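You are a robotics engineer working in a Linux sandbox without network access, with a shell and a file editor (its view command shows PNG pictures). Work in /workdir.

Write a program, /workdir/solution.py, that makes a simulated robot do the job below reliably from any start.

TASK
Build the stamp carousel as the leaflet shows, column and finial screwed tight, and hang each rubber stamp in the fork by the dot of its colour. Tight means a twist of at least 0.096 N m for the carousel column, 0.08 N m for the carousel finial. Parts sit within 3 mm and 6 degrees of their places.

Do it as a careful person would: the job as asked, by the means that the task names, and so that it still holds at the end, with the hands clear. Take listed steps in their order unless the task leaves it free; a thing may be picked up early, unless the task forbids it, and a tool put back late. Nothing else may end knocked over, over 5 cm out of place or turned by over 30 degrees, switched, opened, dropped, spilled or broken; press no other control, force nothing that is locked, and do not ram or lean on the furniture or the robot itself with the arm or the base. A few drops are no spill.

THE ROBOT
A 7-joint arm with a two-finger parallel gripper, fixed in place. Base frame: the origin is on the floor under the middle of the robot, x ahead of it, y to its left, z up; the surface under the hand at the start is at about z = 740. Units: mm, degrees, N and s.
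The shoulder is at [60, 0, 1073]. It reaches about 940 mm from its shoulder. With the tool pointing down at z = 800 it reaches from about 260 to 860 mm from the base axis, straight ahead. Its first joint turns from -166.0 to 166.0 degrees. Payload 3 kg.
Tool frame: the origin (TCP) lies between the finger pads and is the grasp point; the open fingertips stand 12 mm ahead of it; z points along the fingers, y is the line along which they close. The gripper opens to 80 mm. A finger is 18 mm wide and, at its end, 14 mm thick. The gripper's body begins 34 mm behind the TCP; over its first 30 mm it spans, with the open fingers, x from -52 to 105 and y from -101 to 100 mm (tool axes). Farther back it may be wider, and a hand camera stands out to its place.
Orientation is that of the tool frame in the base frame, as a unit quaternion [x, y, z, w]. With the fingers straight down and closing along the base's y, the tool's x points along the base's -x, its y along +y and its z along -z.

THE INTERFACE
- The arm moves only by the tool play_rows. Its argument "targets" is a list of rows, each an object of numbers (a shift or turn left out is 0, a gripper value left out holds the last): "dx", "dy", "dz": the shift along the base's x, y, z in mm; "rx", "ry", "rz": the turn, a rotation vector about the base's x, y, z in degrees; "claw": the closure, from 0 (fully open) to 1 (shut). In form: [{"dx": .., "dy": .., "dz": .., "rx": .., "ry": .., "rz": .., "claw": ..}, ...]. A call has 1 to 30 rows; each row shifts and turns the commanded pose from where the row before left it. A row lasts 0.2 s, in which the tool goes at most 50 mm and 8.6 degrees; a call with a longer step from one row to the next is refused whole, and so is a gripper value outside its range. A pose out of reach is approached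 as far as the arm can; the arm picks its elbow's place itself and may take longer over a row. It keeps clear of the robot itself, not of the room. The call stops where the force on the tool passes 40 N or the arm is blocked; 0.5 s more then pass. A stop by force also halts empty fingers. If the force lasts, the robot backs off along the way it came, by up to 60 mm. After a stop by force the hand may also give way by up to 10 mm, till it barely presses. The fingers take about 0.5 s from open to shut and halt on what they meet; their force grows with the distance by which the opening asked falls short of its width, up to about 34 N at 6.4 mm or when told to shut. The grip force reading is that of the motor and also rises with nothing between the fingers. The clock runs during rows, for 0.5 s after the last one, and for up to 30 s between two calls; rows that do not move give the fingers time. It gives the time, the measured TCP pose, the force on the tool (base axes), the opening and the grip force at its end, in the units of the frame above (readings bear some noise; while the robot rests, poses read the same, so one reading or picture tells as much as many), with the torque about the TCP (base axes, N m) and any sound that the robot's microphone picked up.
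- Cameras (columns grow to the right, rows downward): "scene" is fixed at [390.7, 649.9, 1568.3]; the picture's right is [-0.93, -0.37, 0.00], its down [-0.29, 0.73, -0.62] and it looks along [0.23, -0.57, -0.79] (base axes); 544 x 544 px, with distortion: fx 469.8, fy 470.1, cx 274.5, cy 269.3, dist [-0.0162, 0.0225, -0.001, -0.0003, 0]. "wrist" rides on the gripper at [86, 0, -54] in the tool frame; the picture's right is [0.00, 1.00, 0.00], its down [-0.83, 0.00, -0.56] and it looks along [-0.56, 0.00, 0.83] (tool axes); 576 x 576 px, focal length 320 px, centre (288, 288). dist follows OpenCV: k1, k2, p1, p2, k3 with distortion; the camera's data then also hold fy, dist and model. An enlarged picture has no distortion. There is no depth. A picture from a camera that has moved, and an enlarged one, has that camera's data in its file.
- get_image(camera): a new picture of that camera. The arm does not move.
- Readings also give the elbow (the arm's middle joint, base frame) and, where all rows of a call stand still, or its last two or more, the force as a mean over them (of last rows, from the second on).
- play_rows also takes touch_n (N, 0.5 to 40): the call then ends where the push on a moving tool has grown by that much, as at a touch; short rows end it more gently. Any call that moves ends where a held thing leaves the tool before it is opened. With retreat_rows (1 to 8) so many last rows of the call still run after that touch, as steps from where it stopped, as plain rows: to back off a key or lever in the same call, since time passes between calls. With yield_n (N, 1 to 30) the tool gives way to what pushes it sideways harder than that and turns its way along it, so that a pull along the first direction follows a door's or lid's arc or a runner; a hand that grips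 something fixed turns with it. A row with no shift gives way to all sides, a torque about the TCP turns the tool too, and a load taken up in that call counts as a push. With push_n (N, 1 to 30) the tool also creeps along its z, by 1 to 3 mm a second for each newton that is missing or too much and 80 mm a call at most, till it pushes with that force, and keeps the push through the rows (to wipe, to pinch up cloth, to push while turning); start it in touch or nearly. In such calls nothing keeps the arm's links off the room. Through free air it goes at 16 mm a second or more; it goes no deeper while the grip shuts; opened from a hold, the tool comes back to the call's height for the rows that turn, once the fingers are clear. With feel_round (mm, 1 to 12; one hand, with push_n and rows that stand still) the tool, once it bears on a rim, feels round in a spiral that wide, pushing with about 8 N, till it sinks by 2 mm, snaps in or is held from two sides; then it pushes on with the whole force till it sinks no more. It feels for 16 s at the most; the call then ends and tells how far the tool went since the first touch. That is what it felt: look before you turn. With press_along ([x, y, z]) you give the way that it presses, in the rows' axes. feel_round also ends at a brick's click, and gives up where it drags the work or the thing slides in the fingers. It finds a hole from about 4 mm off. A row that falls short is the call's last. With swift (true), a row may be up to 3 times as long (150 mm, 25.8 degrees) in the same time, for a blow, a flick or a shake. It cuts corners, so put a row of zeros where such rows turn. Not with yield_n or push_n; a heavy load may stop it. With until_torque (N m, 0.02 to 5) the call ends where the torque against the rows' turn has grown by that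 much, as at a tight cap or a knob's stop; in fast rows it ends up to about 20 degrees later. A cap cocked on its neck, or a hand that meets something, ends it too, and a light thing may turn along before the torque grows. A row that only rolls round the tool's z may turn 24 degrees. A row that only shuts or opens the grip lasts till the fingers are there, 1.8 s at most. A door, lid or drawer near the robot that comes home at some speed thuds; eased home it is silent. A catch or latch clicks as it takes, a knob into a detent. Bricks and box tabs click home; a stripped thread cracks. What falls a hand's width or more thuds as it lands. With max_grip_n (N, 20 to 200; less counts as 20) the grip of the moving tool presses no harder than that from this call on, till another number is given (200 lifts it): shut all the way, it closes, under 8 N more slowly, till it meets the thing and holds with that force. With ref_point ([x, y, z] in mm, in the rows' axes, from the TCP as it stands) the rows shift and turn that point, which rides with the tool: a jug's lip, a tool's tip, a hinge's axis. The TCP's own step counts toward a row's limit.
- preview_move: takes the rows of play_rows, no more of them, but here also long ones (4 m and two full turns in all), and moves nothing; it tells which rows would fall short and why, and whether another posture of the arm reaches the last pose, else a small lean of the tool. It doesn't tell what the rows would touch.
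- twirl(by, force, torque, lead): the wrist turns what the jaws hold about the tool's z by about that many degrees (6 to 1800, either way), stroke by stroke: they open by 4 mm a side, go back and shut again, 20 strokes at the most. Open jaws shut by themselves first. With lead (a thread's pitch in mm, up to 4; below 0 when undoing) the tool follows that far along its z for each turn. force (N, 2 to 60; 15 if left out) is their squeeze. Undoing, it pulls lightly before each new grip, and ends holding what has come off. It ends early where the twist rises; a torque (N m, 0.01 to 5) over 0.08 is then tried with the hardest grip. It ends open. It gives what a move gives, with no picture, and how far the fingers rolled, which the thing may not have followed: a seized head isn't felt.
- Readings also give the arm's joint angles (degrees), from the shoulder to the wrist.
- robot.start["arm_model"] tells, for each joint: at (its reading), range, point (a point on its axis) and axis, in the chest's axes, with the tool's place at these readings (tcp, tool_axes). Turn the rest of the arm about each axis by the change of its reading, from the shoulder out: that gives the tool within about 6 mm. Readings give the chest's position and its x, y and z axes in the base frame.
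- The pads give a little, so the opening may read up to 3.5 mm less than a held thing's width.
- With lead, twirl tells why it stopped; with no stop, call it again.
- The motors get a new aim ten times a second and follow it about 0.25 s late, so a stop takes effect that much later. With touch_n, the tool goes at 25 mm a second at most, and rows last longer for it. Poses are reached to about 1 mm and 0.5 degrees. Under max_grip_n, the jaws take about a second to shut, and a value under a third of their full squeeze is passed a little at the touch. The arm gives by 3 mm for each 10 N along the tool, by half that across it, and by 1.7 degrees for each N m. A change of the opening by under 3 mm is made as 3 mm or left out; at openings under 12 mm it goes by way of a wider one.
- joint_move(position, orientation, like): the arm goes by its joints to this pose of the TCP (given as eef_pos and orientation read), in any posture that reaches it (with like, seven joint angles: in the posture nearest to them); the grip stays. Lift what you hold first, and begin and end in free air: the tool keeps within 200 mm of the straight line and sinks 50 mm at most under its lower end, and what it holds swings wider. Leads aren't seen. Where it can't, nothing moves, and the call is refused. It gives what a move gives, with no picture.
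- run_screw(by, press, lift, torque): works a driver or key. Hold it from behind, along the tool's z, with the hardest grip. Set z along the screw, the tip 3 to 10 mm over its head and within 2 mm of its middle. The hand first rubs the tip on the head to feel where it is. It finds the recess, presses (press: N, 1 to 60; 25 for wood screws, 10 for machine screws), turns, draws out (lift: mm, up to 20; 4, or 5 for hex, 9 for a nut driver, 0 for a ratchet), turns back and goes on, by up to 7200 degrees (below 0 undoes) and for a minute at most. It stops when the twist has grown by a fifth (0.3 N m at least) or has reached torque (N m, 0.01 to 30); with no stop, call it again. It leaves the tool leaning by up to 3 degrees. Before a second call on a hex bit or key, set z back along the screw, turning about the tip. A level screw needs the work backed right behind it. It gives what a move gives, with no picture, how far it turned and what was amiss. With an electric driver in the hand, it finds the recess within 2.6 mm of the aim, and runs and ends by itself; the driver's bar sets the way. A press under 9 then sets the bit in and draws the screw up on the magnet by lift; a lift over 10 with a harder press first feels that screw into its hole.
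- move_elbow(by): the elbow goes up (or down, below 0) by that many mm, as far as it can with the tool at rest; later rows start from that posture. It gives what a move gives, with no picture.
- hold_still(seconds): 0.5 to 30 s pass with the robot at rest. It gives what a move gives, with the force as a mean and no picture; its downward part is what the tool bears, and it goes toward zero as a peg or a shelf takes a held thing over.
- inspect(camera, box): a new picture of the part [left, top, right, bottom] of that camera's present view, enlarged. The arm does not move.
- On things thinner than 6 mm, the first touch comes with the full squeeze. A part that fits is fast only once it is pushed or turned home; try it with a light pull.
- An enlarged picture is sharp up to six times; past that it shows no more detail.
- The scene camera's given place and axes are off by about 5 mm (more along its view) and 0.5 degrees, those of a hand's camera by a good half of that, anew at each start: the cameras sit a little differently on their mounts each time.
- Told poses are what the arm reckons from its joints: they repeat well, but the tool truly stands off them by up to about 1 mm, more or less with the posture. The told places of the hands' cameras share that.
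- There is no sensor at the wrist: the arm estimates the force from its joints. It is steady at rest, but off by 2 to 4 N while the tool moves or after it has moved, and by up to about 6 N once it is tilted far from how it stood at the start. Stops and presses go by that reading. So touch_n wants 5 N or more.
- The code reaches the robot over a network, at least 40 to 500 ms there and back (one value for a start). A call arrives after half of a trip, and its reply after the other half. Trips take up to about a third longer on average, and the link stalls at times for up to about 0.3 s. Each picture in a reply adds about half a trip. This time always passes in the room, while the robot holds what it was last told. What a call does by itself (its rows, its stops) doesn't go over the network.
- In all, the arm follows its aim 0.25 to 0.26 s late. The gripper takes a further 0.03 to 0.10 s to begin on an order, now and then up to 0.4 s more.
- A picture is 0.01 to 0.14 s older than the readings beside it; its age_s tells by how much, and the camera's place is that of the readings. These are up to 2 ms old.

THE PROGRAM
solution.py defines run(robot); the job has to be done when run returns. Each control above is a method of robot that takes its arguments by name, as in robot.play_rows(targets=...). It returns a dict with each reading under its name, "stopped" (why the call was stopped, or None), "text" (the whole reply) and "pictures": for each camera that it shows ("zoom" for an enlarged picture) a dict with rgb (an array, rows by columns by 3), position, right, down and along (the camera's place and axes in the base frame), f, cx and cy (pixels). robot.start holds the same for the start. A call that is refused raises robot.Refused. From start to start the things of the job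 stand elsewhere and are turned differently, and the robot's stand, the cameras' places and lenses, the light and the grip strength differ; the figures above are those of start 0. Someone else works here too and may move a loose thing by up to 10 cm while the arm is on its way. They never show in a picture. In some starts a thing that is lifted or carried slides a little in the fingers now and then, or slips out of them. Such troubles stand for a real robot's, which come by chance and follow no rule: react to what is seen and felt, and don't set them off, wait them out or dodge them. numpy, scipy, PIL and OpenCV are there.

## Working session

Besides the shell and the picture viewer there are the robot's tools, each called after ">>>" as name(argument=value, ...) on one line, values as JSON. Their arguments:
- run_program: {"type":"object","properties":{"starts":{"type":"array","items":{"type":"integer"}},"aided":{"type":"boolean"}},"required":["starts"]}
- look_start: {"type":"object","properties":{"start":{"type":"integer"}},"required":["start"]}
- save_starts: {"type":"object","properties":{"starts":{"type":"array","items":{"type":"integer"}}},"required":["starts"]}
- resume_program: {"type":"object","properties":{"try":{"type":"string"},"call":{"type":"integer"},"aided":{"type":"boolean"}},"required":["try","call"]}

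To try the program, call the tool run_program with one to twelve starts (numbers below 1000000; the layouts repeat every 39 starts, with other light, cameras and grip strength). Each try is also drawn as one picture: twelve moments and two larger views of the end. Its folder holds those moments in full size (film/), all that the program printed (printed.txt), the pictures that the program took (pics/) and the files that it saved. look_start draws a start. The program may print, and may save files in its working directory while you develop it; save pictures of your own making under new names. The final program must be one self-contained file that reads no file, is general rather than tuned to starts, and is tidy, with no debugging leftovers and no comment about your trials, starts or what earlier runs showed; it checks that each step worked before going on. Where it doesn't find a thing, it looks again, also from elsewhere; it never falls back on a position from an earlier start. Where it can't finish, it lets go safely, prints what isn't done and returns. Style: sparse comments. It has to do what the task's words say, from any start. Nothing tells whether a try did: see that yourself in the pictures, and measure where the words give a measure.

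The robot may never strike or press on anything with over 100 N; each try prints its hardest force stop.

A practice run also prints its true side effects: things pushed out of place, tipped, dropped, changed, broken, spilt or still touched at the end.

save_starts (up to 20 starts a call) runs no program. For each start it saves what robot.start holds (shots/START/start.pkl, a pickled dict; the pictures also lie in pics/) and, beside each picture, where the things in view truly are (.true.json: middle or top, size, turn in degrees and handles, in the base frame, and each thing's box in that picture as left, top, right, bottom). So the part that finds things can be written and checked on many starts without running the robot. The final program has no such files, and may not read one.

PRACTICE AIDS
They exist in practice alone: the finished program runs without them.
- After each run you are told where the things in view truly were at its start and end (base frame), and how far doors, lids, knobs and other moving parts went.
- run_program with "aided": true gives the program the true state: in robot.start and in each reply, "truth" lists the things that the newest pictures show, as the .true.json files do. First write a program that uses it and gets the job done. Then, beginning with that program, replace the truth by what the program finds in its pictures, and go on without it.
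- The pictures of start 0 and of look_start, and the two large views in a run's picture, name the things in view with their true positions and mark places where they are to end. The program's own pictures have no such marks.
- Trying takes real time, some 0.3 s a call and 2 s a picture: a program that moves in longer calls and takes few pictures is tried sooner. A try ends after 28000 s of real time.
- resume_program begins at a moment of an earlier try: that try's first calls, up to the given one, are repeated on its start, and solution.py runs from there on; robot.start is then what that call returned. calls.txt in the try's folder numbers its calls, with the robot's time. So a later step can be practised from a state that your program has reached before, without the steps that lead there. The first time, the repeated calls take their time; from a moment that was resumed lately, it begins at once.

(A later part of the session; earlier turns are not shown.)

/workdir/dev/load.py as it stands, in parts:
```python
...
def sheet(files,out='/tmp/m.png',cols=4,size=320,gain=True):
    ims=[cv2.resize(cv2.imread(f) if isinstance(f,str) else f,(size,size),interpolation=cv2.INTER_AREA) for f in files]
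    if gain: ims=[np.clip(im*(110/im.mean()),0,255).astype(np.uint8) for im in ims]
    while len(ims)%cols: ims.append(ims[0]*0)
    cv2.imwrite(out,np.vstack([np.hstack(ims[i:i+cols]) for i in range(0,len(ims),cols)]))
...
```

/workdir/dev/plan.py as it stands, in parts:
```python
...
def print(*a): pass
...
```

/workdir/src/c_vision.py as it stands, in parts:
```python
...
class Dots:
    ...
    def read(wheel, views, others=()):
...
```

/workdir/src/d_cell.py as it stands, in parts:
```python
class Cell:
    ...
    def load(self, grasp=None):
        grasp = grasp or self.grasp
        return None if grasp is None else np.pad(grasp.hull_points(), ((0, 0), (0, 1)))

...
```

View /workdir/runs/053_start167/film.png

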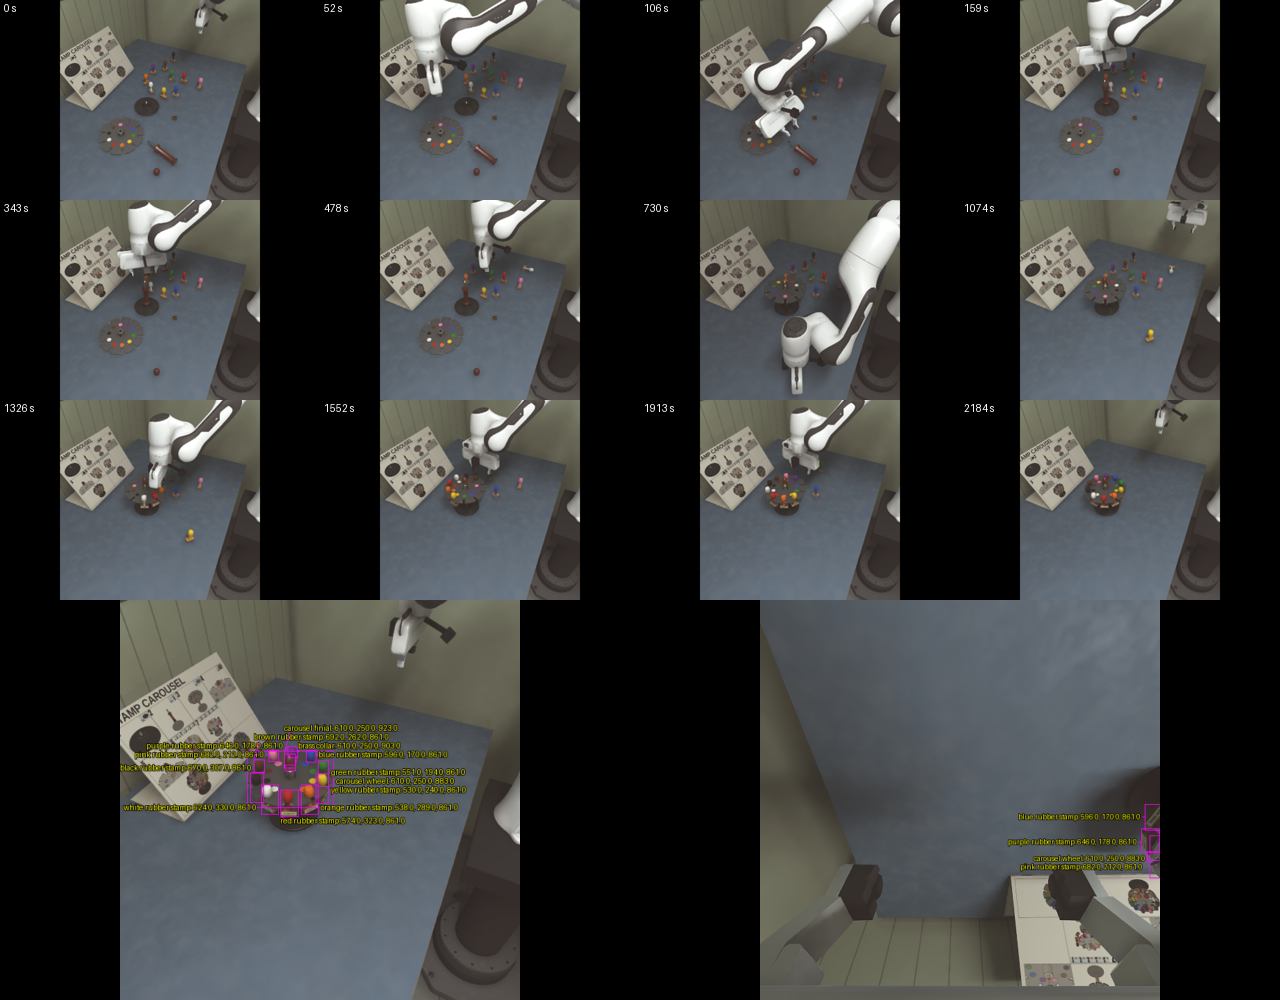

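>>> run_program(starts=[168,169,170,171,172,173,174,176,177,178,179,184], aided=false)

```text
start 168: the program ran to its end; ended at 2058 s after 1208 calls; force stops 0; side effects: none; picture: runs/055_start168/film.png
truly, at the start (base frame, mm): carousel wheel middle [676.0, 472.0, 755.0], turned 80.0 degrees; brass collar middle [537.0, 56.0, 744.0], turned 23.0 degrees; red rubber stamp middle [608.0, -195.0, 776.0], turned -72.0 degrees; orange rubber stamp middle [706.0, -159.0, 776.0], turned 119.0 degrees; yellow rubber stamp middle [632.0, 39.0, 776.0], turned 140.0 degrees; green rubber stamp middle [703.0, 43.0, 776.0], turned -56.0 degrees; blue rubber stamp middle [625.0, -32.0, 776.0], turned -178.0 degrees; purple rubber stamp middle [732.0, -70.0, 776.0], turned 147.0 degrees; pink rubber stamp middle [541.0, -200.0, 776.0], turned 144.0 degrees; brown rubber stamp middle [632.0, -325.0, 776.0], turned -85.0 degrees; black rubber stamp middle [752.0, -230.0, 776.0], turned -130.0 degrees; white rubber stamp middle [481.0, -28.0, 776.0], turned -49.0 degrees; carousel column middle [480.0, 193.0, 757.0], turned 145.0 degrees; carousel finial middle [638.0, 278.0, 755.0], turned 139.0 degrees
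truly, at the end (base frame, mm): carousel wheel middle [574.0, 307.0, 883.0], turned -148.0 degrees; brass collar middle [574.0, 307.0, 903.0], turned -14.0 degrees; red rubber stamp middle [530.0, 378.0, 861.0], turned -148.0 degrees; orange rubber stamp middle [499.0, 338.0, 861.0], turned -112.0 degrees; yellow rubber stamp middle [496.0, 287.0, 861.0], turned -75.0 degrees; green rubber stamp middle [522.0, 244.0, 861.0], turned -39.0 degrees; blue rubber stamp middle [569.0, 226.0, 861.0], turned -3.0 degrees; purple rubber stamp middle [618.0, 239.0, 861.0], turned 32.0 degrees; pink rubber stamp middle [650.0, 278.0, 861.0], turned 69.0 degrees; brown rubber stamp middle [654.0, 328.0, 861.0], turned 104.0 degrees; black rubber stamp middle [627.0, 371.0, 861.0], turned 140.0 degrees; white rubber stamp middle [580.0, 388.0, 861.0], turned 177.0 degrees; carousel column middle [574.0, 307.0, 843.0], turned -24.0 degrees; carousel finial middle [574.0, 307.0, 923.0], turned 111.0 degrees; carousel foot middle [574.0, 307.0, 761.0], turned -90.0 degrees
Trying again: the orange stamp slipped out of the fingers
Trying again: the orange stamp slipped out of the fingers
Trying again: the pink stamp slipped out of the fingers
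The carousel is built and all stamps hang.

start 169: the program ran to its end; ended at 1854 s after 823 calls; force stops 0; side effects: none; picture: runs/055_start169/film.png
truly, at the start (base frame, mm): carousel wheel middle [727.0, 553.0, 755.0], turned 4.0 degrees; brass collar middle [446.0, 372.0, 744.0], turned -68.0 degrees; red rubber stamp middle [584.0, -125.0, 776.0], turned -123.0 degrees; orange rubber stamp middle [794.0, -42.0, 776.0], turned -21.0 degrees; yellow rubber stamp middle [576.0, 78.0, 776.0], turned 15.0 degrees; green rubber stamp middle [633.0, -18.0, 776.0], turned -102.0 degrees; blue rubber stamp middle [826.0, 94.0, 776.0], turned -166.0 degrees; purple rubber stamp middle [721.0, -81.0, 776.0], turned 34.0 degrees; pink rubber stamp middle [476.0, -130.0, 776.0], turned 152.0 degrees; brown rubber stamp middle [709.0, -267.0, 776.0], turned -64.0 degrees; black rubber stamp middle [844.0, -162.0, 776.0], turned 19.0 degrees; white rubber stamp middle [505.0, 41.0, 776.0], turned -50.0 degrees; carousel column middle [458.0, 180.0, 757.0], turned 23.0 degrees; carousel finial middle [502.0, 560.0, 755.0], turned 88.0 degrees
truly, at the end (base frame, mm): carousel wheel middle [660.0, 200.0, 883.0], turned 57.0 degrees; brass collar middle [660.0, 200.0, 903.0], turned -8.0 degrees; red rubber stamp middle [729.0, 155.0, 861.0], turned 58.0 degrees; orange rubber stamp middle [743.0, 205.0, 861.0], turned 94.0 degrees; yellow rubber stamp middle [724.0, 252.0, 861.0], turned 129.0 degrees; green rubber stamp middle [681.0, 280.0, 861.0], turned 165.0 degrees; blue rubber stamp middle [631.0, 276.0, 861.0], turned -159.0 degrees; purple rubber stamp middle [592.0, 245.0, 861.0], turned -124.0 degrees; pink rubber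 stamp middle [578.0, 196.0, 861.0], turned -88.0 degrees; brown rubber stamp middle [596.0, 148.0, 861.0], turned -51.0 degrees; black rubber stamp middle [639.0, 122.0, 861.0], turned -15.0 degrees; white rubber stamp middle [690.0, 123.0, 861.0], turned 22.0 degrees; carousel column middle [660.0, 199.0, 843.0], turned -24.0 degrees; carousel finial middle [660.0, 199.0, 923.0], turned 52.0 degrees
The carousel is built and all stamps hang.

start 170: the program ran to its end; ended at 1534 s after 869 calls; force stops 0; side effects: none; picture: runs/055_start170/film.png
truly, at the start (base frame, mm): carousel wheel middle [686.0, 434.0, 755.0], turned -170.0 degrees; brass collar middle [767.0, 189.0, 744.0], turned 119.0 degrees; red rubber stamp middle [544.0, -90.0, 776.0], turned -120.0 degrees; orange rubber stamp middle [704.0, -40.0, 776.0], turned -73.0 degrees; yellow rubber stamp middle [512.0, 38.0, 776.0], turned -168.0 degrees; green rubber stamp middle [628.0, -67.0, 776.0], turned -115.0 degrees; blue rubber stamp middle [664.0, 28.0, 776.0], turned -24.0 degrees; purple rubber stamp middle [808.0, 26.0, 776.0], turned 45.0 degrees; pink rubber stamp middle [358.0, 12.0, 776.0], turned -53.0 degrees; brown rubber stamp middle [497.0, -222.0, 776.0], turned 46.0 degrees; black rubber stamp middle [752.0, -156.0, 776.0], turned 5.0 degrees; white rubber stamp middle [576.0, 70.0, 776.0], turned -26.0 degrees; carousel column middle [416.0, 358.0, 757.0], turned -174.0 degrees; carousel finial middle [346.0, 477.0, 755.0], turned 58.0 degrees; carousel foot middle [610.0, 200.0, 761.0], turned -90.0 degrees
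truly, at the end (base frame, mm): carousel wheel middle [610.0, 200.0, 883.0], turned 59.0 degrees; brass collar middle [610.0, 200.0, 903.0], turned 132.0 degrees; red rubber stamp middle [681.0, 157.0, 861.0], turned 60.0 degrees; orange rubber stamp middle [691.0, 207.0, 861.0], turned 95.0 degrees; yellow rubber stamp middle [672.0, 253.0, 861.0], turned 131.0 degrees; green rubber stamp middle [628.0, 281.0, 861.0], turned 167.0 degrees; blue rubber stamp middle [577.0, 277.0, 861.0], turned -157.0 degrees; purple rubber stamp middle [540.0, 243.0, 861.0], turned -122.0 degrees; pink rubber stamp middle [529.0, 193.0, 861.0], turned -85.0 degrees; brown rubber stamp middle [549.0, 146.0, 861.0], turned -50.0 degrees; black rubber stamp middle [592.0, 120.0, 861.0], turned -13.0 degrees; white rubber stamp middle [642.0, 125.0, 861.0], turned 23.0 degrees; carousel column middle [610.0, 200.0, 843.0], turned -2.0 degrees; carousel finial middle [610.0, 200.0, 923.0], turned 28.0 degrees; carousel foot middle [610.0, 200.0, 761.0], turned -90.0 degrees
The carousel is built and all stamps hang.

start 171: the program ran to its end; ended at 1732 s after 842 calls; force stops 0; side effects: none; picture: runs/055_start171/film.png
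truly, at the start (base frame, mm): carousel wheel middle [715.0, 525.0, 755.0], turned -169.0 degrees; brass collar middle [545.0, 63.0, 744.0], turned 15.0 degrees; red rubber stamp middle [626.0, -103.0, 776.0], turned -108.0 degrees; orange rubber stamp middle [767.0, 21.0, 776.0], turned -92.0 degrees; yellow rubber stamp middle [536.0, -15.0, 776.0], turned -74.0 degrees; green rubber stamp middle [705.0, -76.0, 776.0], turned -69.0 degrees; blue rubber stamp middle [692.0, 82.0, 776.0], turned -129.0 degrees; purple rubber stamp middle [823.0, -68.0, 776.0], turned -70.0 degrees; pink rubber stamp middle [465.0, -193.0, 776.0], turned -1.0 degrees; brown rubber stamp middle [487.0, -84.0, 776.0], turned -36.0 degrees; black rubber stamp middle [757.0, -167.0, 776.0], turned 139.0 degrees; white rubber stamp middle [478.0, -10.0, 776.0], turned -179.0 degrees; carousel column middle [420.0, 303.0, 757.0], turned 111.0 degrees; carousel finial middle [511.0, 402.0, 755.0], turned -135.0 degrees
truly, at the end (base frame, mm): carousel wheel middle [660.0, 201.0, 883.0], turned 56.0 degrees; brass collar middle [660.0, 201.0, 903.0], turned -165.0 degrees; red rubber stamp middle [727.0, 155.0, 861.0], turned 56.0 degrees; orange rubber stamp middle [743.0, 204.0, 861.0], turned 92.0 degrees; yellow rubber stamp middle [725.0, 252.0, 861.0], turned 128.0 degrees; green rubber stamp middle [683.0, 280.0, 861.0], turned 164.0 degrees; blue rubber stamp middle [633.0, 278.0, 861.0], turned -160.0 degrees; purple rubber stamp middle [593.0, 247.0, 861.0], turned -125.0 degrees; pink rubber stamp middle [579.0, 199.0, 861.0], turned -88.0 degrees; brown rubber stamp middle [595.0, 152.0, 861.0], turned -52.0 degrees; black rubber stamp middle [638.0, 123.0, 861.0],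 turned -16.0 degrees; white rubber stamp middle [689.0, 123.0, 861.0], turned 21.0 degrees; carousel column middle [660.0, 200.0, 843.0], turned -24.0 degrees; carousel finial middle [660.0, 200.0, 923.0], turned 43.0 degrees
The carousel is built and all stamps hang.

start 172: the program ran to its end; ended at 1131 s after 605 calls; force stops 0; side effects: carousel column on the floor; picture: runs/055_start172/film.png
truly, at the start (base frame, mm): carousel wheel middle [698.0, 440.0, 755.0], turned 27.0 degrees; brass collar middle [716.0, 257.0, 744.0], turned -90.0 degrees; red rubber stamp middle [678.0, -213.0, 776.0], turned -97.0 degrees; orange rubber stamp middle [740.0, -179.0, 776.0], turned -110.0 degrees; yellow rubber stamp middle [532.0, -10.0, 776.0], turned -66.0 degrees; green rubber stamp middle [570.0, -85.0, 776.0], turned -178.0 degrees; blue rubber stamp middle [756.0, -5.0, 776.0], turned -175.0 degrees; purple rubber stamp middle [688.0, -89.0, 776.0], turned -4.0 degrees; pink rubber stamp middle [576.0, -318.0, 776.0], turned 125.0 degrees; brown rubber stamp middle [661.0, -379.0, 776.0], turned -76.0 degrees; black rubber stamp middle [782.0, -238.0, 776.0], turned 157.0 degrees; white rubber stamp middle [540.0, -153.0, 776.0], turned 160.0 degrees; carousel column middle [590.0, 165.0, 757.0], turned 148.0 degrees; carousel finial middle [523.0, 269.0, 755.0], turned 5.0 degrees
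truly, at the end (base frame, mm): carousel wheel middle [698.0, 440.0, 755.0], turned 27.0 degrees; brass collar middle [716.0, 257.0, 744.0], turned -90.0 degrees; red rubber stamp middle [678.0, -213.0, 776.0], turned -97.0 degrees; orange rubber stamp middle [740.0, -179.0, 776.0], turned -110.0 degrees; yellow rubber stamp middle [532.0, -10.0, 776.0], turned -66.0 degrees; green rubber stamp middle [570.0, -85.0, 776.0], turned -178.0 degrees; blue rubber stamp middle [756.0, -5.0, 776.0], turned -175.0 degrees; purple rubber stamp middle [688.0, -89.0, 776.0], turned -4.0 degrees; pink rubber stamp middle [576.0, -318.0, 776.0], turned 125.0 degrees; brown rubber stamp middle [661.0, -379.0, 776.0], turned -76.0 degrees; black rubber stamp middle [782.0, -238.0, 776.0], turned 157.0 degrees; white rubber stamp middle [540.0, -153.0, 776.0], turned 160.0 degrees; carousel finial middle [523.0, 269.0, 755.0], turned 5.0 degrees
Trying again: the column slipped out of the fingers
Trying again: the column did not stay on the stand
Trying again: the column did not stay on the stand
Trying again: the column did not stay on the stand
Trying again: the column did not stay on the stand
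Trying again: the column did not stay on the stand
Trying again: the column did not stay on the stand
Trying again: the column did not stay on the stand
Not done: column, wheel, collar, finial, white stamp, black stamp, yellow stamp, orange stamp, red stamp, brown stamp, pink stamp, purple stamp, blue stamp, green stamp

start 173: the program ran to its end; ended at 1910 s after 915 calls; force stops 0; side effects: none; picture: runs/055_start173/film.png
truly, at the start (base frame, mm): carousel wheel middle [495.0, 568.0, 755.0], turned -44.0 degrees; brass collar middle [457.0, 347.0, 744.0], turned 174.0 degrees; red rubber stamp middle [753.0, 93.0, 776.0], turned 31.0 degrees; orange rubber stamp middle [722.0, 140.0, 776.0], turned -76.0 degrees; yellow rubber stamp middle [570.0, 81.0, 776.0], turned -175.0 degrees; green rubber stamp middle [636.0, 211.0, 776.0], turned -49.0 degrees; blue rubber stamp middle [814.0, 221.0, 776.0], turned 5.0 degrees; purple rubber stamp middle [882.0, 185.0, 776.0], turned 84.0 degrees; pink rubber stamp middle [658.0, -20.0, 776.0], turned -14.0 degrees; brown rubber stamp middle [846.0, -33.0, 776.0], turned 52.0 degrees; black rubber stamp middle [921.0, -13.0, 776.0], turned -52.0 degrees; white rubber stamp middle [844.0, 35.0, 776.0], turned -140.0 degrees; carousel column middle [428.0, 332.0, 757.0], turned 147.0 degrees; carousel finial middle [252.0, 506.0, 755.0], turned -19.0 degrees
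truly, at the end (base frame, mm): carousel wheel middle [643.0, 360.0, 883.0], turned -147.0 degrees; brass collar middle [643.0, 360.0, 903.0], turned -80.0 degrees; red rubber stamp middle [600.0, 428.0, 861.0], turned -147.0 degrees; orange rubber stamp middle [568.0, 390.0, 861.0], turned -113.0 degrees; yellow rubber stamp middle [565.0, 340.0, 861.0], turned -76.0 degrees; green rubber stamp middle [592.0, 297.0, 861.0], turned -39.0 degrees; blue rubber stamp middle [640.0, 279.0, 861.0], turned -2.0 degrees; purple rubber stamp middle [688.0, 292.0, 861.0], turned 33.0 degrees; pink rubber stamp middle [719.0, 331.0, 861.0], turned 69.0 degrees; brown rubber stamp middle [723.0, 381.0, 861.0], turned 105.0 degrees; black rubber stamp middle [696.0, 424.0, 861.0], turned 141.0 degrees; white rubber stamp middle [648.0, 441.0, 861.0], turned 177.0 degrees; carousel column middle [643.0, 360.0, 843.0], turned -35.0 degrees; carousel finial middle [643.0, 360.0, 923.0], turned 136.0 degrees
The carousel is built and all stamps hang.

start 174: the program ran to its end; ended at 1371 s after 759 calls; force stops 0; side effects: none; picture: runs/055_start174/film.png
truly, at the start (base frame, mm): carousel wheel middle [677.0, 539.0, 755.0], turned -93.0 degrees; brass collar middle [430.0, 272.0, 744.0], turned -52.0 degrees; red rubber stamp middle [547.0, -27.0, 776.0], turned -81.0 degrees; orange rubber stamp middle [645.0, 37.0, 776.0], turned -119.0 degrees; yellow rubber stamp middle [448.0, -44.0, 776.0], turned -168.0 degrees; green rubber stamp middle [605.0, -21.0, 776.0], turned -97.0 degrees; blue rubber stamp middle [759.0, 57.0, 776.0], turned -93.0 degrees; purple rubber stamp middle [779.0, -108.0, 776.0], turned -134.0 degrees; pink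 rubber stamp middle [453.0, -171.0, 776.0], turned -168.0 degrees; brown rubber stamp middle [596.0, -212.0, 776.0], turned 28.0 degrees; black rubber stamp middle [656.0, -103.0, 776.0], turned -125.0 degrees; white rubber stamp middle [553.0, -120.0, 776.0], turned 157.0 degrees; carousel column middle [645.0, 357.0, 757.0], turned 35.0 degrees; carousel finial middle [497.0, 546.0, 755.0], turned -168.0 degrees
truly, at the end (base frame, mm): carousel wheel middle [660.0, 200.0, 883.0], turned 56.0 degrees; brass collar middle [660.0, 200.0, 903.0], turned -153.0 degrees; red rubber stamp middle [730.0, 155.0, 861.0], turned 57.0 degrees; orange rubber stamp middle [743.0, 205.0, 861.0], turned 93.0 degrees; yellow rubber stamp middle [724.0, 252.0, 861.0], turned 129.0 degrees; green rubber stamp middle [683.0, 280.0, 861.0], turned 164.0 degrees; blue rubber stamp middle [632.0, 277.0, 861.0], turned -159.0 degrees; purple rubber stamp middle [592.0, 246.0, 861.0], turned -123.0 degrees; pink rubber stamp middle [579.0, 197.0, 861.0], turned -88.0 degrees; brown rubber stamp middle [596.0, 150.0, 861.0], turned -51.0 degrees; black rubber stamp middle [639.0, 122.0, 861.0], turned -15.0 degrees; white rubber stamp middle [690.0, 124.0, 861.0], turned 22.0 degrees; carousel column middle [660.0, 200.0, 843.0], turned -36.0 degrees; carousel finial middle [660.0, 200.0, 923.0], turned 129.0 degrees
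The carousel is built and all stamps hang.

start 176: the program ran to its end; ended at 1531 s after 834 calls; force stops 0; side effects: none; picture: runs/055_start176/film.png
truly, at the start (base frame, mm): carousel wheel middle [680.0, 631.0, 755.0], turned -124.0 degrees; brass collar middle [472.0, 262.0, 744.0], turned 83.0 degrees; red rubber stamp middle [540.0, 1.0, 776.0], turned -99.0 degrees; orange rubber stamp middle [653.0, -73.0, 776.0], turned -116.0 degrees; yellow rubber stamp middle [404.0, 92.0, 776.0], turned -70.0 degrees; green rubber stamp middle [672.0, 95.0, 776.0], turned 47.0 degrees; blue rubber stamp middle [494.0, 49.0, 776.0], turned -96.0 degrees; purple rubber stamp middle [717.0, -29.0, 776.0], turned 23.0 degrees; pink rubber stamp middle [622.0, -6.0, 776.0], turned -166.0 degrees; brown rubber stamp middle [531.0, -213.0, 776.0], turned -50.0 degrees; black rubber stamp middle [719.0, -171.0, 776.0], turned -61.0 degrees; white rubber stamp middle [387.0, 16.0, 776.0], turned -113.0 degrees; carousel column middle [552.0, 314.0, 815.0], turned -129.0 degrees; carousel finial middle [431.0, 590.0, 755.0], turned 51.0 degrees; carousel foot middle [610.0, 200.0, 761.0], turned -90.0 degrees
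truly, at the end (base frame, mm): carousel wheel middle [609.0, 201.0, 883.0], turned 59.0 degrees; brass collar middle [609.0, 201.0, 903.0], turned 42.0 degrees; red rubber stamp middle [681.0, 158.0, 861.0], turned 60.0 degrees; orange rubber stamp middle [690.0, 208.0, 861.0], turned 95.0 degrees; yellow rubber stamp middle [671.0, 254.0, 861.0], turned 131.0 degrees; green rubber stamp middle [628.0, 281.0, 861.0], turned 167.0 degrees; blue rubber stamp middle [577.0, 276.0, 861.0], turned -157.0 degrees; purple rubber stamp middle [540.0, 243.0, 861.0], turned -121.0 degrees; pink rubber stamp middle [528.0, 194.0, 861.0], turned -86.0 degrees; brown rubber stamp middle [547.0, 147.0, 861.0], turned -49.0 degrees; black rubber stamp middle [592.0, 122.0, 861.0], turned -12.0 degrees; white rubber stamp middle [642.0, 125.0, 861.0], turned 24.0 degrees; carousel column middle [609.0, 200.0, 843.0], turned 67.0 degrees; carousel finial middle [609.0, 200.0, 923.0], turned -127.0 degrees; carousel foot middle [609.0, 200.0, 761.0], turned -90.0 degrees
The carousel is built and all stamps hang.

start 177: the program ran to its end; ended at 1556 s after 850 calls; force stops 0; side effects: none; picture: runs/055_start177/film.png
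truly, at the start (base frame, mm): carousel wheel middle [672.0, 419.0, 755.0], turned 69.0 degrees; brass collar middle [394.0, 388.0, 744.0], turned -129.0 degrees; red rubber stamp middle [717.0, -337.0, 776.0], turned 169.0 degrees; orange rubber stamp middle [699.0, -62.0, 776.0], turned 73.0 degrees; yellow rubber stamp middle [458.0, -38.0, 776.0], turned -130.0 degrees; green rubber stamp middle [568.0, -220.0, 776.0], turned 135.0 degrees; blue rubber stamp middle [651.0, -174.0, 776.0], turned -136.0 degrees; purple rubber stamp middle [712.0, -184.0, 776.0], turned -62.0 degrees; pink rubber stamp middle [404.0, -252.0, 776.0], turned -103.0 degrees; brown rubber stamp middle [679.0, -391.0, 776.0], turned 175.0 degrees; black rubber stamp middle [597.0, -287.0, 776.0], turned 9.0 degrees; white rubber stamp middle [557.0, -65.0, 776.0], turned 115.0 degrees; carousel column middle [408.0, 182.0, 757.0], turned -158.0 degrees; carousel finial middle [397.0, 271.0, 755.0], turned 97.0 degrees; carousel foot middle [610.0, 100.0, 761.0], turned -90.0 degrees
truly, at the end (base frame, mm): carousel wheel middle [610.0, 104.0, 883.0], turned -168.0 degrees; brass collar middle [610.0, 104.0, 903.0], turned -130.0 degrees; red rubber stamp middle [592.0, 184.0, 861.0], turned -168.0 degrees; orange rubber stamp middle [550.0, 159.0, 861.0], turned -132.0 degrees; yellow rubber stamp middle [530.0, 113.0, 861.0], turned -95.0 degrees; green rubber stamp middle [539.0, 64.0, 861.0], turned -60.0 degrees; blue rubber stamp middle [577.0, 30.0, 861.0], turned -23.0 degrees; purple rubber stamp middle [628.0, 25.0, 861.0], turned 12.0 degrees; pink rubber stamp middle [671.0, 50.0, 861.0], turned 48.0 degrees; brown rubber stamp middle [692.0, 96.0, 861.0], turned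 84.0 degrees; black rubber stamp middle [680.0, 145.0, 861.0], turned 121.0 degrees; white rubber stamp middle [644.0, 180.0, 861.0], turned 157.0 degrees; carousel column middle [610.0, 105.0, 843.0], turned -16.0 degrees; carousel finial middle [610.0, 105.0, 923.0], turned -87.0 degrees; carousel foot middle [610.0, 105.0, 761.0], turned -96.0 degrees
The carousel is built and all stamps hang.

start 178: the program ran to its end; ended at 1815 s after 1019 calls; force stops 0; side effects: none; picture: runs/055_start178/film.png
truly, at the start (base frame, mm): carousel wheel middle [689.0, 382.0, 755.0], turned -7.0 degrees; brass collar middle [507.0, 144.0, 744.0], turned -29.0 degrees; red rubber stamp middle [495.0, -120.0, 776.0], turned -119.0 degrees; orange rubber stamp middle [662.0, -184.0, 776.0], turned 177.0 degrees; yellow rubber stamp middle [617.0, -39.0, 776.0], turned -152.0 degrees; green rubber stamp middle [712.0, -6.0, 776.0], turned -38.0 degrees; blue rubber stamp middle [754.0, -57.0, 776.0], turned -6.0 degrees; purple rubber stamp middle [669.0, -126.0, 776.0], turned 25.0 degrees; pink rubber stamp middle [378.0, -277.0, 776.0], turned 49.0 degrees; brown rubber stamp middle [579.0, -288.0, 776.0], turned 33.0 degrees; black rubber stamp middle [512.0, -293.0, 776.0], turned -104.0 degrees; white rubber stamp middle [466.0, -50.0, 776.0], turned 69.0 degrees; carousel column middle [406.0, 201.0, 757.0], turned -88.0 degrees; carousel finial middle [540.0, 240.0, 755.0], turned 33.0 degrees; carousel foot middle [610.0, 100.0, 761.0], turned -90.0 degrees
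truly, at the end (base frame, mm): carousel wheel middle [610.0, 99.0, 883.0], turned -169.0 degrees; brass collar middle [610.0, 99.0, 903.0], turned -21.0 degrees; red rubber stamp middle [594.0, 179.0, 861.0], turned -169.0 degrees; orange rubber stamp middle [550.0, 156.0, 861.0], turned -135.0 degrees; yellow rubber stamp middle [529.0, 110.0, 861.0], turned -98.0 degrees; green rubber stamp middle [539.0, 61.0, 861.0], turned -61.0 degrees; blue rubber stamp middle [576.0, 26.0, 861.0], turned -25.0 degrees; purple rubber stamp middle [626.0, 20.0, 861.0], turned 11.0 degrees; pink rubber stamp middle [670.0, 44.0, 861.0], turned 47.0 degrees; brown rubber stamp middle [691.0, 89.0, 861.0], turned 83.0 degrees; black rubber stamp middle [682.0, 139.0, 861.0], turned 120.0 degrees; white rubber stamp middle [645.0, 173.0, 861.0], turned 155.0 degrees; carousel column middle [609.0, 99.0, 843.0], turned 0.0 degrees; carousel finial middle [609.0, 99.0, 923.0], turned -179.0 degrees; carousel foot middle [609.0, 99.0, 761.0], turned -90.0 degrees
Trying again: the green stamp slipped out of the fingers
Trying again: the finial does not go on its pin
The carousel is built and all stamps hang.

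start 179: the program ran to its end; ended at 1671 s after 904 calls; force stops 0; side effects: none; picture: runs/055_start179/film.png
truly, at the start (base frame, mm): carousel wheel middle [719.0, 467.0, 755.0], turned 114.0 degrees; brass collar middle [455.0, 478.0, 744.0], turned 21.0 degrees; red rubber stamp middle [575.0, -113.0, 776.0], turned 80.0 degrees; orange rubber stamp middle [684.0, -134.0, 776.0], turned 49.0 degrees; yellow rubber stamp middle [467.0, 98.0, 776.0], turned 71.0 degrees; green rubber stamp middle [609.0, 36.0, 776.0], turned -121.0 degrees; blue rubber stamp middle [693.0, 80.0, 776.0], turned -59.0 degrees; purple rubber stamp middle [820.0, 71.0, 776.0], turned -132.0 degrees; pink rubber stamp middle [393.0, -118.0, 776.0], turned -10.0 degrees; brown rubber stamp middle [564.0, -239.0, 776.0], turned 41.0 degrees; black rubber stamp middle [717.0, -222.0, 776.0], turned 102.0 degrees; white rubber stamp middle [658.0, -83.0, 776.0], turned -175.0 degrees; carousel column middle [476.0, 225.0, 757.0], turned 158.0 degrees; carousel finial middle [475.0, 329.0, 755.0], turned 9.0 degrees; carousel foot middle [660.0, 200.0, 761.0], turned -90.0 degrees
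truly, at the end (base frame, mm): carousel wheel middle [660.0, 204.0, 883.0], turned -160.0 degrees; brass collar middle [660.0, 204.0, 903.0], turned -99.0 degrees; red rubber stamp middle [632.0, 280.0, 861.0], turned -160.0 degrees; orange rubber stamp middle [592.0, 250.0, 861.0], turned -125.0 degrees; yellow rubber stamp middle [579.0, 201.0, 861.0], turned -90.0 degrees; green rubber stamp middle [596.0, 153.0, 861.0], turned -52.0 degrees; blue rubber stamp middle [639.0, 126.0, 861.0], turned -15.0 degrees; purple rubber stamp middle [689.0, 127.0, 861.0], turned 21.0 degrees; pink rubber stamp middle [729.0, 159.0, 861.0], turned 56.0 degrees; brown rubber stamp middle [742.0, 208.0, 861.0], turned 92.0 degrees; black rubber stamp middle [725.0, 255.0, 861.0], turned 129.0 degrees; white rubber stamp middle [682.0, 282.0, 861.0], turned 164.0 degrees; carousel column middle [659.0, 204.0, 843.0], turned -29.0 degrees; carousel finial middle [659.0, 204.0, 923.0], turned 33.0 degrees; carousel foot middle [659.0, 204.0, 761.0], turned -95.0 degrees
Trying again: the fingers did not close on the collar
The carousel is built and all stamps hang.

start 184: the program ran to its end; ended at 1813 s after 874 calls; force stops 0; side effects: none; picture: runs/055_start184/film.png
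truly, at the start (base frame, mm): carousel wheel middle [408.0, 702.0, 755.0], turned -6.0 degrees; brass collar middle [232.0, 466.0, 744.0], turned -146.0 degrees; red rubber stamp middle [688.0, 98.0, 776.0], turned 25.0 degrees; orange rubber stamp middle [797.0, 191.0, 776.0], turned -29.0 degrees; yellow rubber stamp middle [618.0, 139.0, 776.0], turned 16.0 degrees; green rubber stamp middle [599.0, 216.0, 776.0], turned -156.0 degrees; blue rubber stamp middle [764.0, 247.0, 776.0], turned 43.0 degrees; purple rubber stamp middle [915.0, 245.0, 776.0], turned 37.0 degrees; pink rubber stamp middle [819.0, 116.0, 776.0], turned -10.0 degrees; brown rubber stamp middle [779.0, -5.0, 776.0], turned -21.0 degrees; black rubber stamp middle [934.0, 184.0, 776.0], turned 168.0 degrees; white rubber stamp middle [590.0, 43.0, 776.0], turned 149.0 degrees; carousel column middle [429.0, 386.0, 757.0], turned -43.0 degrees; carousel finial middle [318.0, 254.0, 755.0], turned 81.0 degrees; carousel foot middle [643.0, 361.0, 761.0], turned -45.0 degrees
truly, at the end (base frame, mm): carousel wheel middle [643.0, 361.0, 883.0], turned 70.0 degrees; brass collar middle [643.0, 361.0, 903.0], turned -177.0 degrees; red rubber stamp middle [722.0, 333.0, 861.0], turned 71.0 degrees; orange rubber stamp middle [723.0, 385.0, 861.0], turned 106.0 degrees; yellow rubber stamp middle [694.0, 427.0, 861.0], turned 142.0 degrees; green rubber stamp middle [646.0, 444.0, 861.0], turned 178.0 degrees; blue rubber stamp middle [598.0, 430.0, 861.0], turned -147.0 degrees; purple rubber stamp middle [566.0, 390.0, 861.0], turned -110.0 degrees; pink rubber stamp middle [565.0, 340.0, 861.0], turned -75.0 degrees; brown rubber stamp middle [593.0, 297.0, 861.0], turned -38.0 degrees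; black rubber stamp middle [641.0, 279.0, 861.0], turned -1.0 degrees; white rubber stamp middle [690.0, 292.0, 861.0], turned 35.0 degrees; carousel column middle [643.0, 361.0, 843.0], turned -36.0 degrees; carousel finial middle [643.0, 361.0, 923.0], turned 62.0 degrees; carousel foot middle [643.0, 361.0, 761.0], turned -45.0 degrees
The carousel is built and all stamps hang.
```

```bash
cd /workdir && md5sum solution.py
sed -n 55,135p runs/055_start172/calls.txt | tr '\n' ';'; echo; ls runs/055_start172/pics | sort -n | grep png | head -48 | tr '\n' ' '; ls runs/055_start172/film
```

```text
90d51f7b11a233388242f9f6dc8882a4  solution.py
55 91.5 s play_rows;56 92.5 s hold_still;57 92.6 s inspect;58 93.7 s play_rows;59 94.7 s play_rows;60 96.8 s play_rows;61 97.9 s hold_still;62 98.0 s inspect;63 99.7 s play_rows;64 101.8 s joint_move;65 103.6 s play_rows;66 104.7 s hold_still;67 104.8 s inspect;68 106.4 s play_rows;69 108.5 s play_rows;70 109.3 s play_rows;71 110.7 s play_rows;72 112.2 s play_rows;73 113.5 s play_rows;74 115.5 s joint_move;75 116.7 s play_rows;76 117.8 s hold_still;77 117.9 s get_image;78 119.9 s joint_move;79 121.0 s hold_still;80 121.1 s get_image;81 123.1 s joint_move;82 124.2 s hold_still;83 124.2 s get_image;84 127.0 s joint_move;85 128.1 s hold_still;86 128.2 s get_image;87 129.5 s play_rows;88 132.5 s joint_move;89 133.9 s play_rows;90 135.0 s hold_still;91 135.0 s inspect;92 136.3 s play_rows;93 139.9 s play_rows;94 141.0 s hold_still;95 141.1 s get_image;96 142.1 s play_rows;97 143.1 s play_rows;98 145.0 s play_rows;99 146.4 s play_rows;100 148.6 s joint_move;101 149.7 s play_rows;102 150.8 s hold_still;103 150.9 s get_image;104 152.9 s joint_move;105 154.0 s hold_still;106 154.1 s get_image;107 156.1 s joint_move;108 157.2 s hold_still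;109 157.2 s get_image;110 168.5 s joint_move;111 169.6 s hold_still;112 169.6 s get_image;113 171.3 s joint_move;114 172.4 s hold_still;115 172.5 s get_image;116 174.2 s joint_move;117 175.3 s hold_still;118 175.4 s get_image;119 176.9 s joint_move;120 178.0 s hold_still;121 178.1 s get_image;122 180.2 s joint_move;123 181.3 s hold_still;124 181.4 s get_image;125 183.1 s joint_move;126 184.2 s hold_still;127 184.2 s get_image;128 185.8 s joint_move;129 186.9 s hold_still;130 187.0 s get_image;131 203.9 s joint_move;132 205.0 s hold_still;133 205.1 s get_image;134 206.7 s joint_move;135 207.8 s hold_still;
000_scene.png 000_wrist.png 003_wrist.png 007_wrist.png 010_wrist.png 014_wrist.png 017_wrist.png 021_wrist.png 024_wrist.png 028_zoom.png 031_zoom.png 035_zoom.png 039_zoom.png 042_zoom.png 046_zoom.png 050_zoom.png 053_zoom.png 057_wrist.png 063_zoom.png 068_zoom.png 074_zoom.png 080_zoom.png 092_wrist.png 095_wrist.png 099_wrist.png 102_wrist.png 108_zoom.png 113_wrist.png 122_wrist.png 125_wrist.png 129_wrist.png 133_wrist.png 136_wrist.png 139_wrist.png 143_wrist.png 146_wrist.png 149_wrist.png 152_wrist.png 156_wrist.png 159_wrist.png 162_wrist.png 165_wrist.png 169_wrist.png 172_wrist.png 175_wrist.png 178_wrist.png 182_zoom.png 185_zoom.png 00_0s.png
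01_38s.png
02_85s.png
03_109s.png
04_140s.png
05_216s.png
06_302s.png
07_444s.png
08_590s.png
09_772s.png
10_1073s.png
11_1131s.png
```

View /workdir/runs/055_start172/film.png

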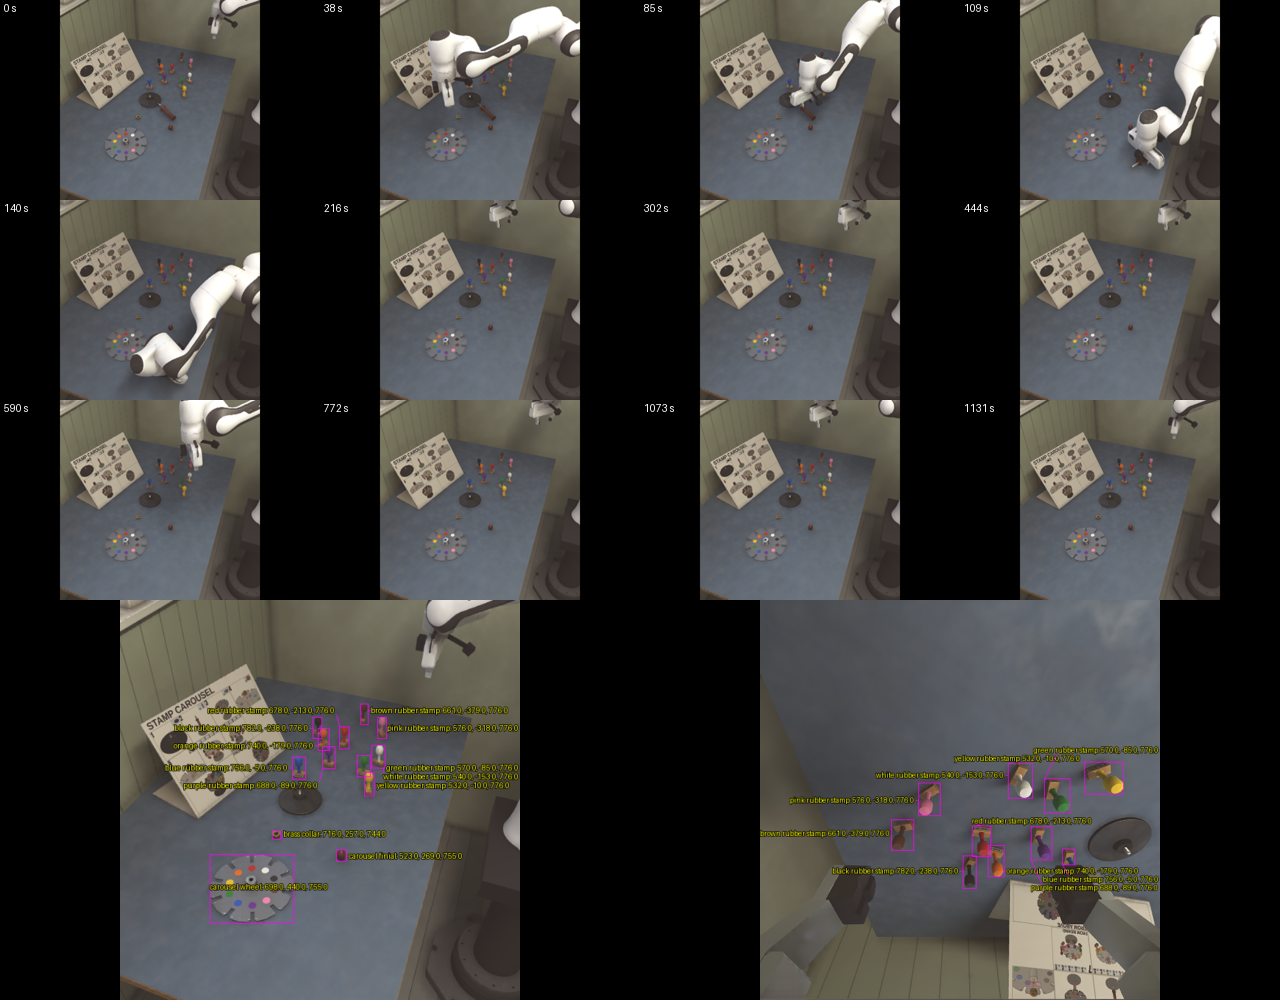

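```bash
cd /workdir && export OMP_NUM_THREADS=1 && python - <<'E'
exec(open('dev/load.py').read())
d='runs/055_start172/pics/'
fs=[d+f for f in ('074_zoom.png','080_zoom.png','092_wrist.png','095_wrist.png','099_wrist.png','102_wrist.png','108_zoom.png','113_wrist.png','122_wrist.png','125_wrist.png','129_wrist.png')]
for f in fs:
    j=json.load(open(f[:-4]+'.json')); print(f[-14:], np.round(j['position']), np.round(j['along'],2), np.round(j['right'],2), j['f'])
sheet(fs+['runs/055_start172/film/04_140s.png'])
E
```

```text
s/074_zoom.png [504. 219. 889.] [ 0.47 -0.3  -0.83] [ 0.54  0.84 -0.  ] 454.2
s/080_zoom.png [356. 354. 847.] [ 0.27  0.46 -0.84] [-0.86  0.51  0.  ] 454.2
/092_wrist.png [ 316.  429. 1095.] [ 0.44 -0.02 -0.9 ] [ 0.05  1.   -0.  ] 320.2
/095_wrist.png [ 345.  363. 1095.] [ 0.28  0.34 -0.9 ] [-0.79  0.62 -0.01] 320.2
/099_wrist.png [ 416.  349. 1095.] [-0.13  0.43 -0.9 ] [-0.96 -0.29 -0.  ] 320.2
/102_wrist.png [ 306.  299. 1035.] [ 0.28  0.34 -0.9 ] [-0.77  0.63 -0.  ] 320.2
s/108_zoom.png [418. 461. 930.] [-0.09 -0.16 -0.98] [-0.87  0.5   0.  ] 530.0
/113_wrist.png [418. 461. 858.] [-0.09 -0.16 -0.98] [-0.87  0.5   0.  ] 320.2
/122_wrist.png [ 339.  469. 1096.] [ 0.44 -0.02 -0.9 ] [0.04 1.   0.  ] 320.2
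/125_wrist.png [ 369.  403. 1095.] [ 0.27  0.35 -0.9 ] [-0.79  0.61 -0.  ] 320.2
/129_wrist.png [ 441.  390. 1095.] [-0.14  0.42 -0.9 ] [-0.95 -0.3   0.  ] 320.2
```

View /tmp/m.png

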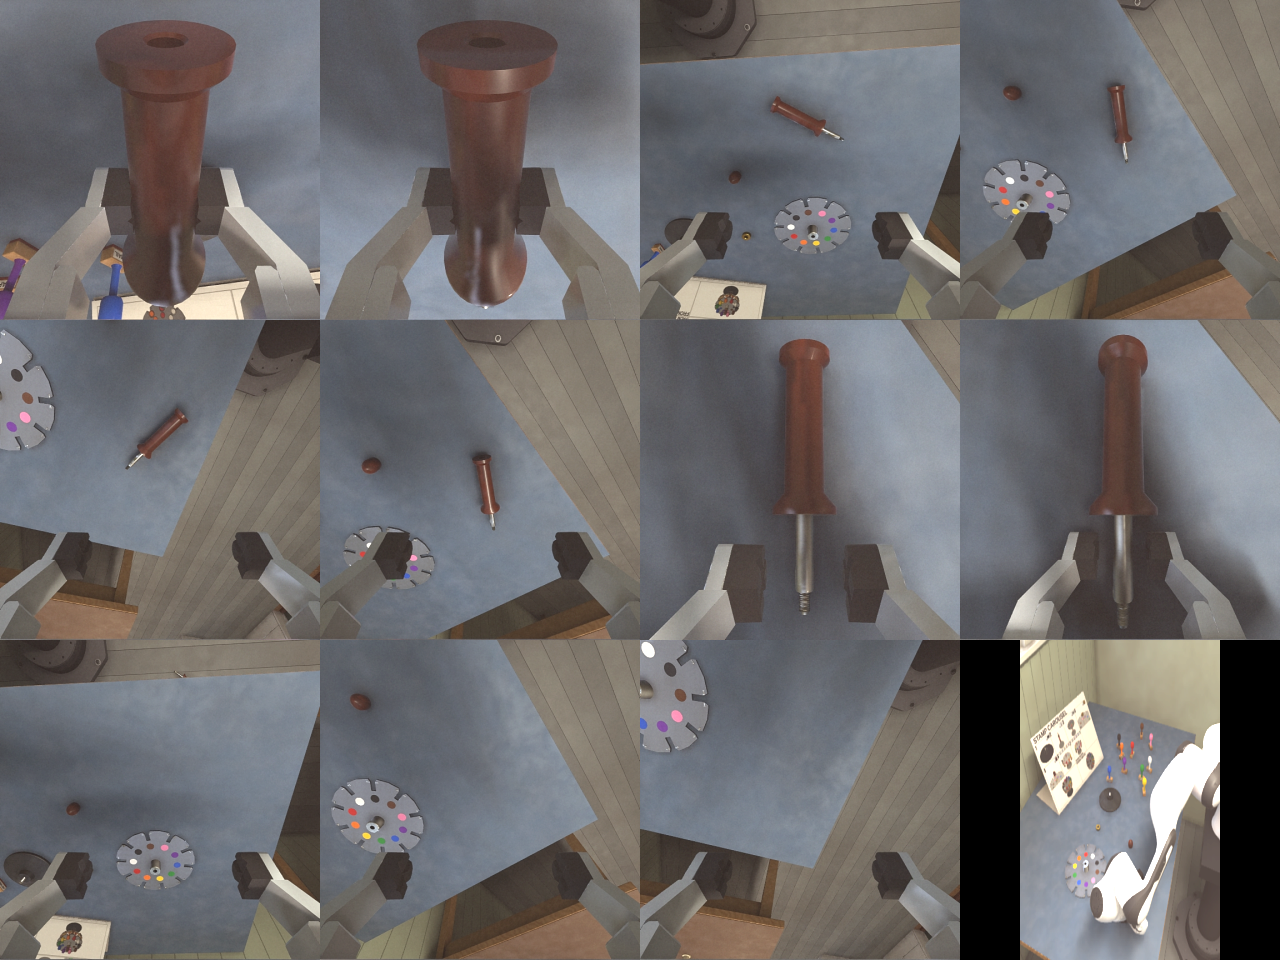

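```bash
cd /workdir && echo "runs with a column slip:"; grep -l "column slipped" runs/*/printed.txt | while read f; do echo "== $f"; grep -n -B14 -A8 "column slipped" $f | grep -E "fetch column|park column|via|column slipped|locate column|relay column" | cut -c1-140; done | head -90; echo; echo "parks by kind:"; cat runs/04[5-9]*/printed.txt runs/052*/printed.txt | grep -E "^   park" | awk '{print ($3=="stamp"?"stamp":$2)}' | sort | uniq -c; ls -d runs/04[5-9]* runs/052* | wc -l; grep -h "^   park column" runs/04[5-9]*/printed.txt runs/052*/printed.txt | cut -c1-110; echo "slips by kind:"; cat runs/*/printed.txt | grep -oE "the .* slipped out" | awk '{print ($3=="stamp"?"stamp":$2)}' | sort | uniq -c; ls -d runs/* | wc -l
```

```text
runs with a column slip:
== runs/016_start5/printed.txt
1:[44] Trying again: the column slipped out of the fingers
== runs/019_start10/printed.txt
2:[66] Trying again: the column slipped out of the fingers
== runs/019_start37/printed.txt
2:[66] Trying again: the column slipped out of the fingers
4:[140] Trying again: the column slipped out of the fingers
== runs/019_start7/printed.txt
2:[64] Trying again: the column slipped out of the fingers
4:[98] Trying again: the column slipped out of the fingers
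== runs/019_start8/printed.txt
2:[101] Trying again: the column slipped out of the fingers
== runs/020_start11/printed.txt
2:[67] Trying again: the column slipped out of the fingers
== runs/020_start37/printed.txt
2:[66] Trying again: the column slipped out of the fingers
== runs/021_start11/printed.txt
2:[68] Trying again: the column slipped out of the fingers
== runs/021_start15/printed.txt
2:[70] Trying again: the column slipped out of the fingers
== runs/021_start37/printed.txt
2:[66] Trying again: the column slipped out of the fingers
4:[143] Trying again: the column slipped out of the fingers
== runs/022_start18/printed.txt
2:[70] Trying again: the column slipped out of the fingers
== runs/022_start21/printed.txt
2:[71] Trying again: the column slipped out of the fingers
== runs/022_start23/printed.txt
1:[60] Trying again: the column slipped out of the fingers
== runs/034_start29/printed.txt
2:[60] Trying again: the column slipped out of the fingers
== runs/034_start31/printed.txt
2:[104] Trying again: the column slipped out of the fingers
== runs/038_start116/printed.txt
1:Trying again: the column slipped out of the fingers
2:Trying again: the column slipped out of the fingers
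== runs/048_start146/printed.txt
1:Trying again: the column slipped out of the fingers
== runs/052_start150/printed.txt
2:[102] Trying again: the column slipped out of the fingers
== runs/055_start172/printed.txt
1:Trying again: the column slipped out of the fingers

parks by kind:
44
slips by kind:
     30 collar
     23 column
      4 finial
    132 stamp
     12 wheel
221
```

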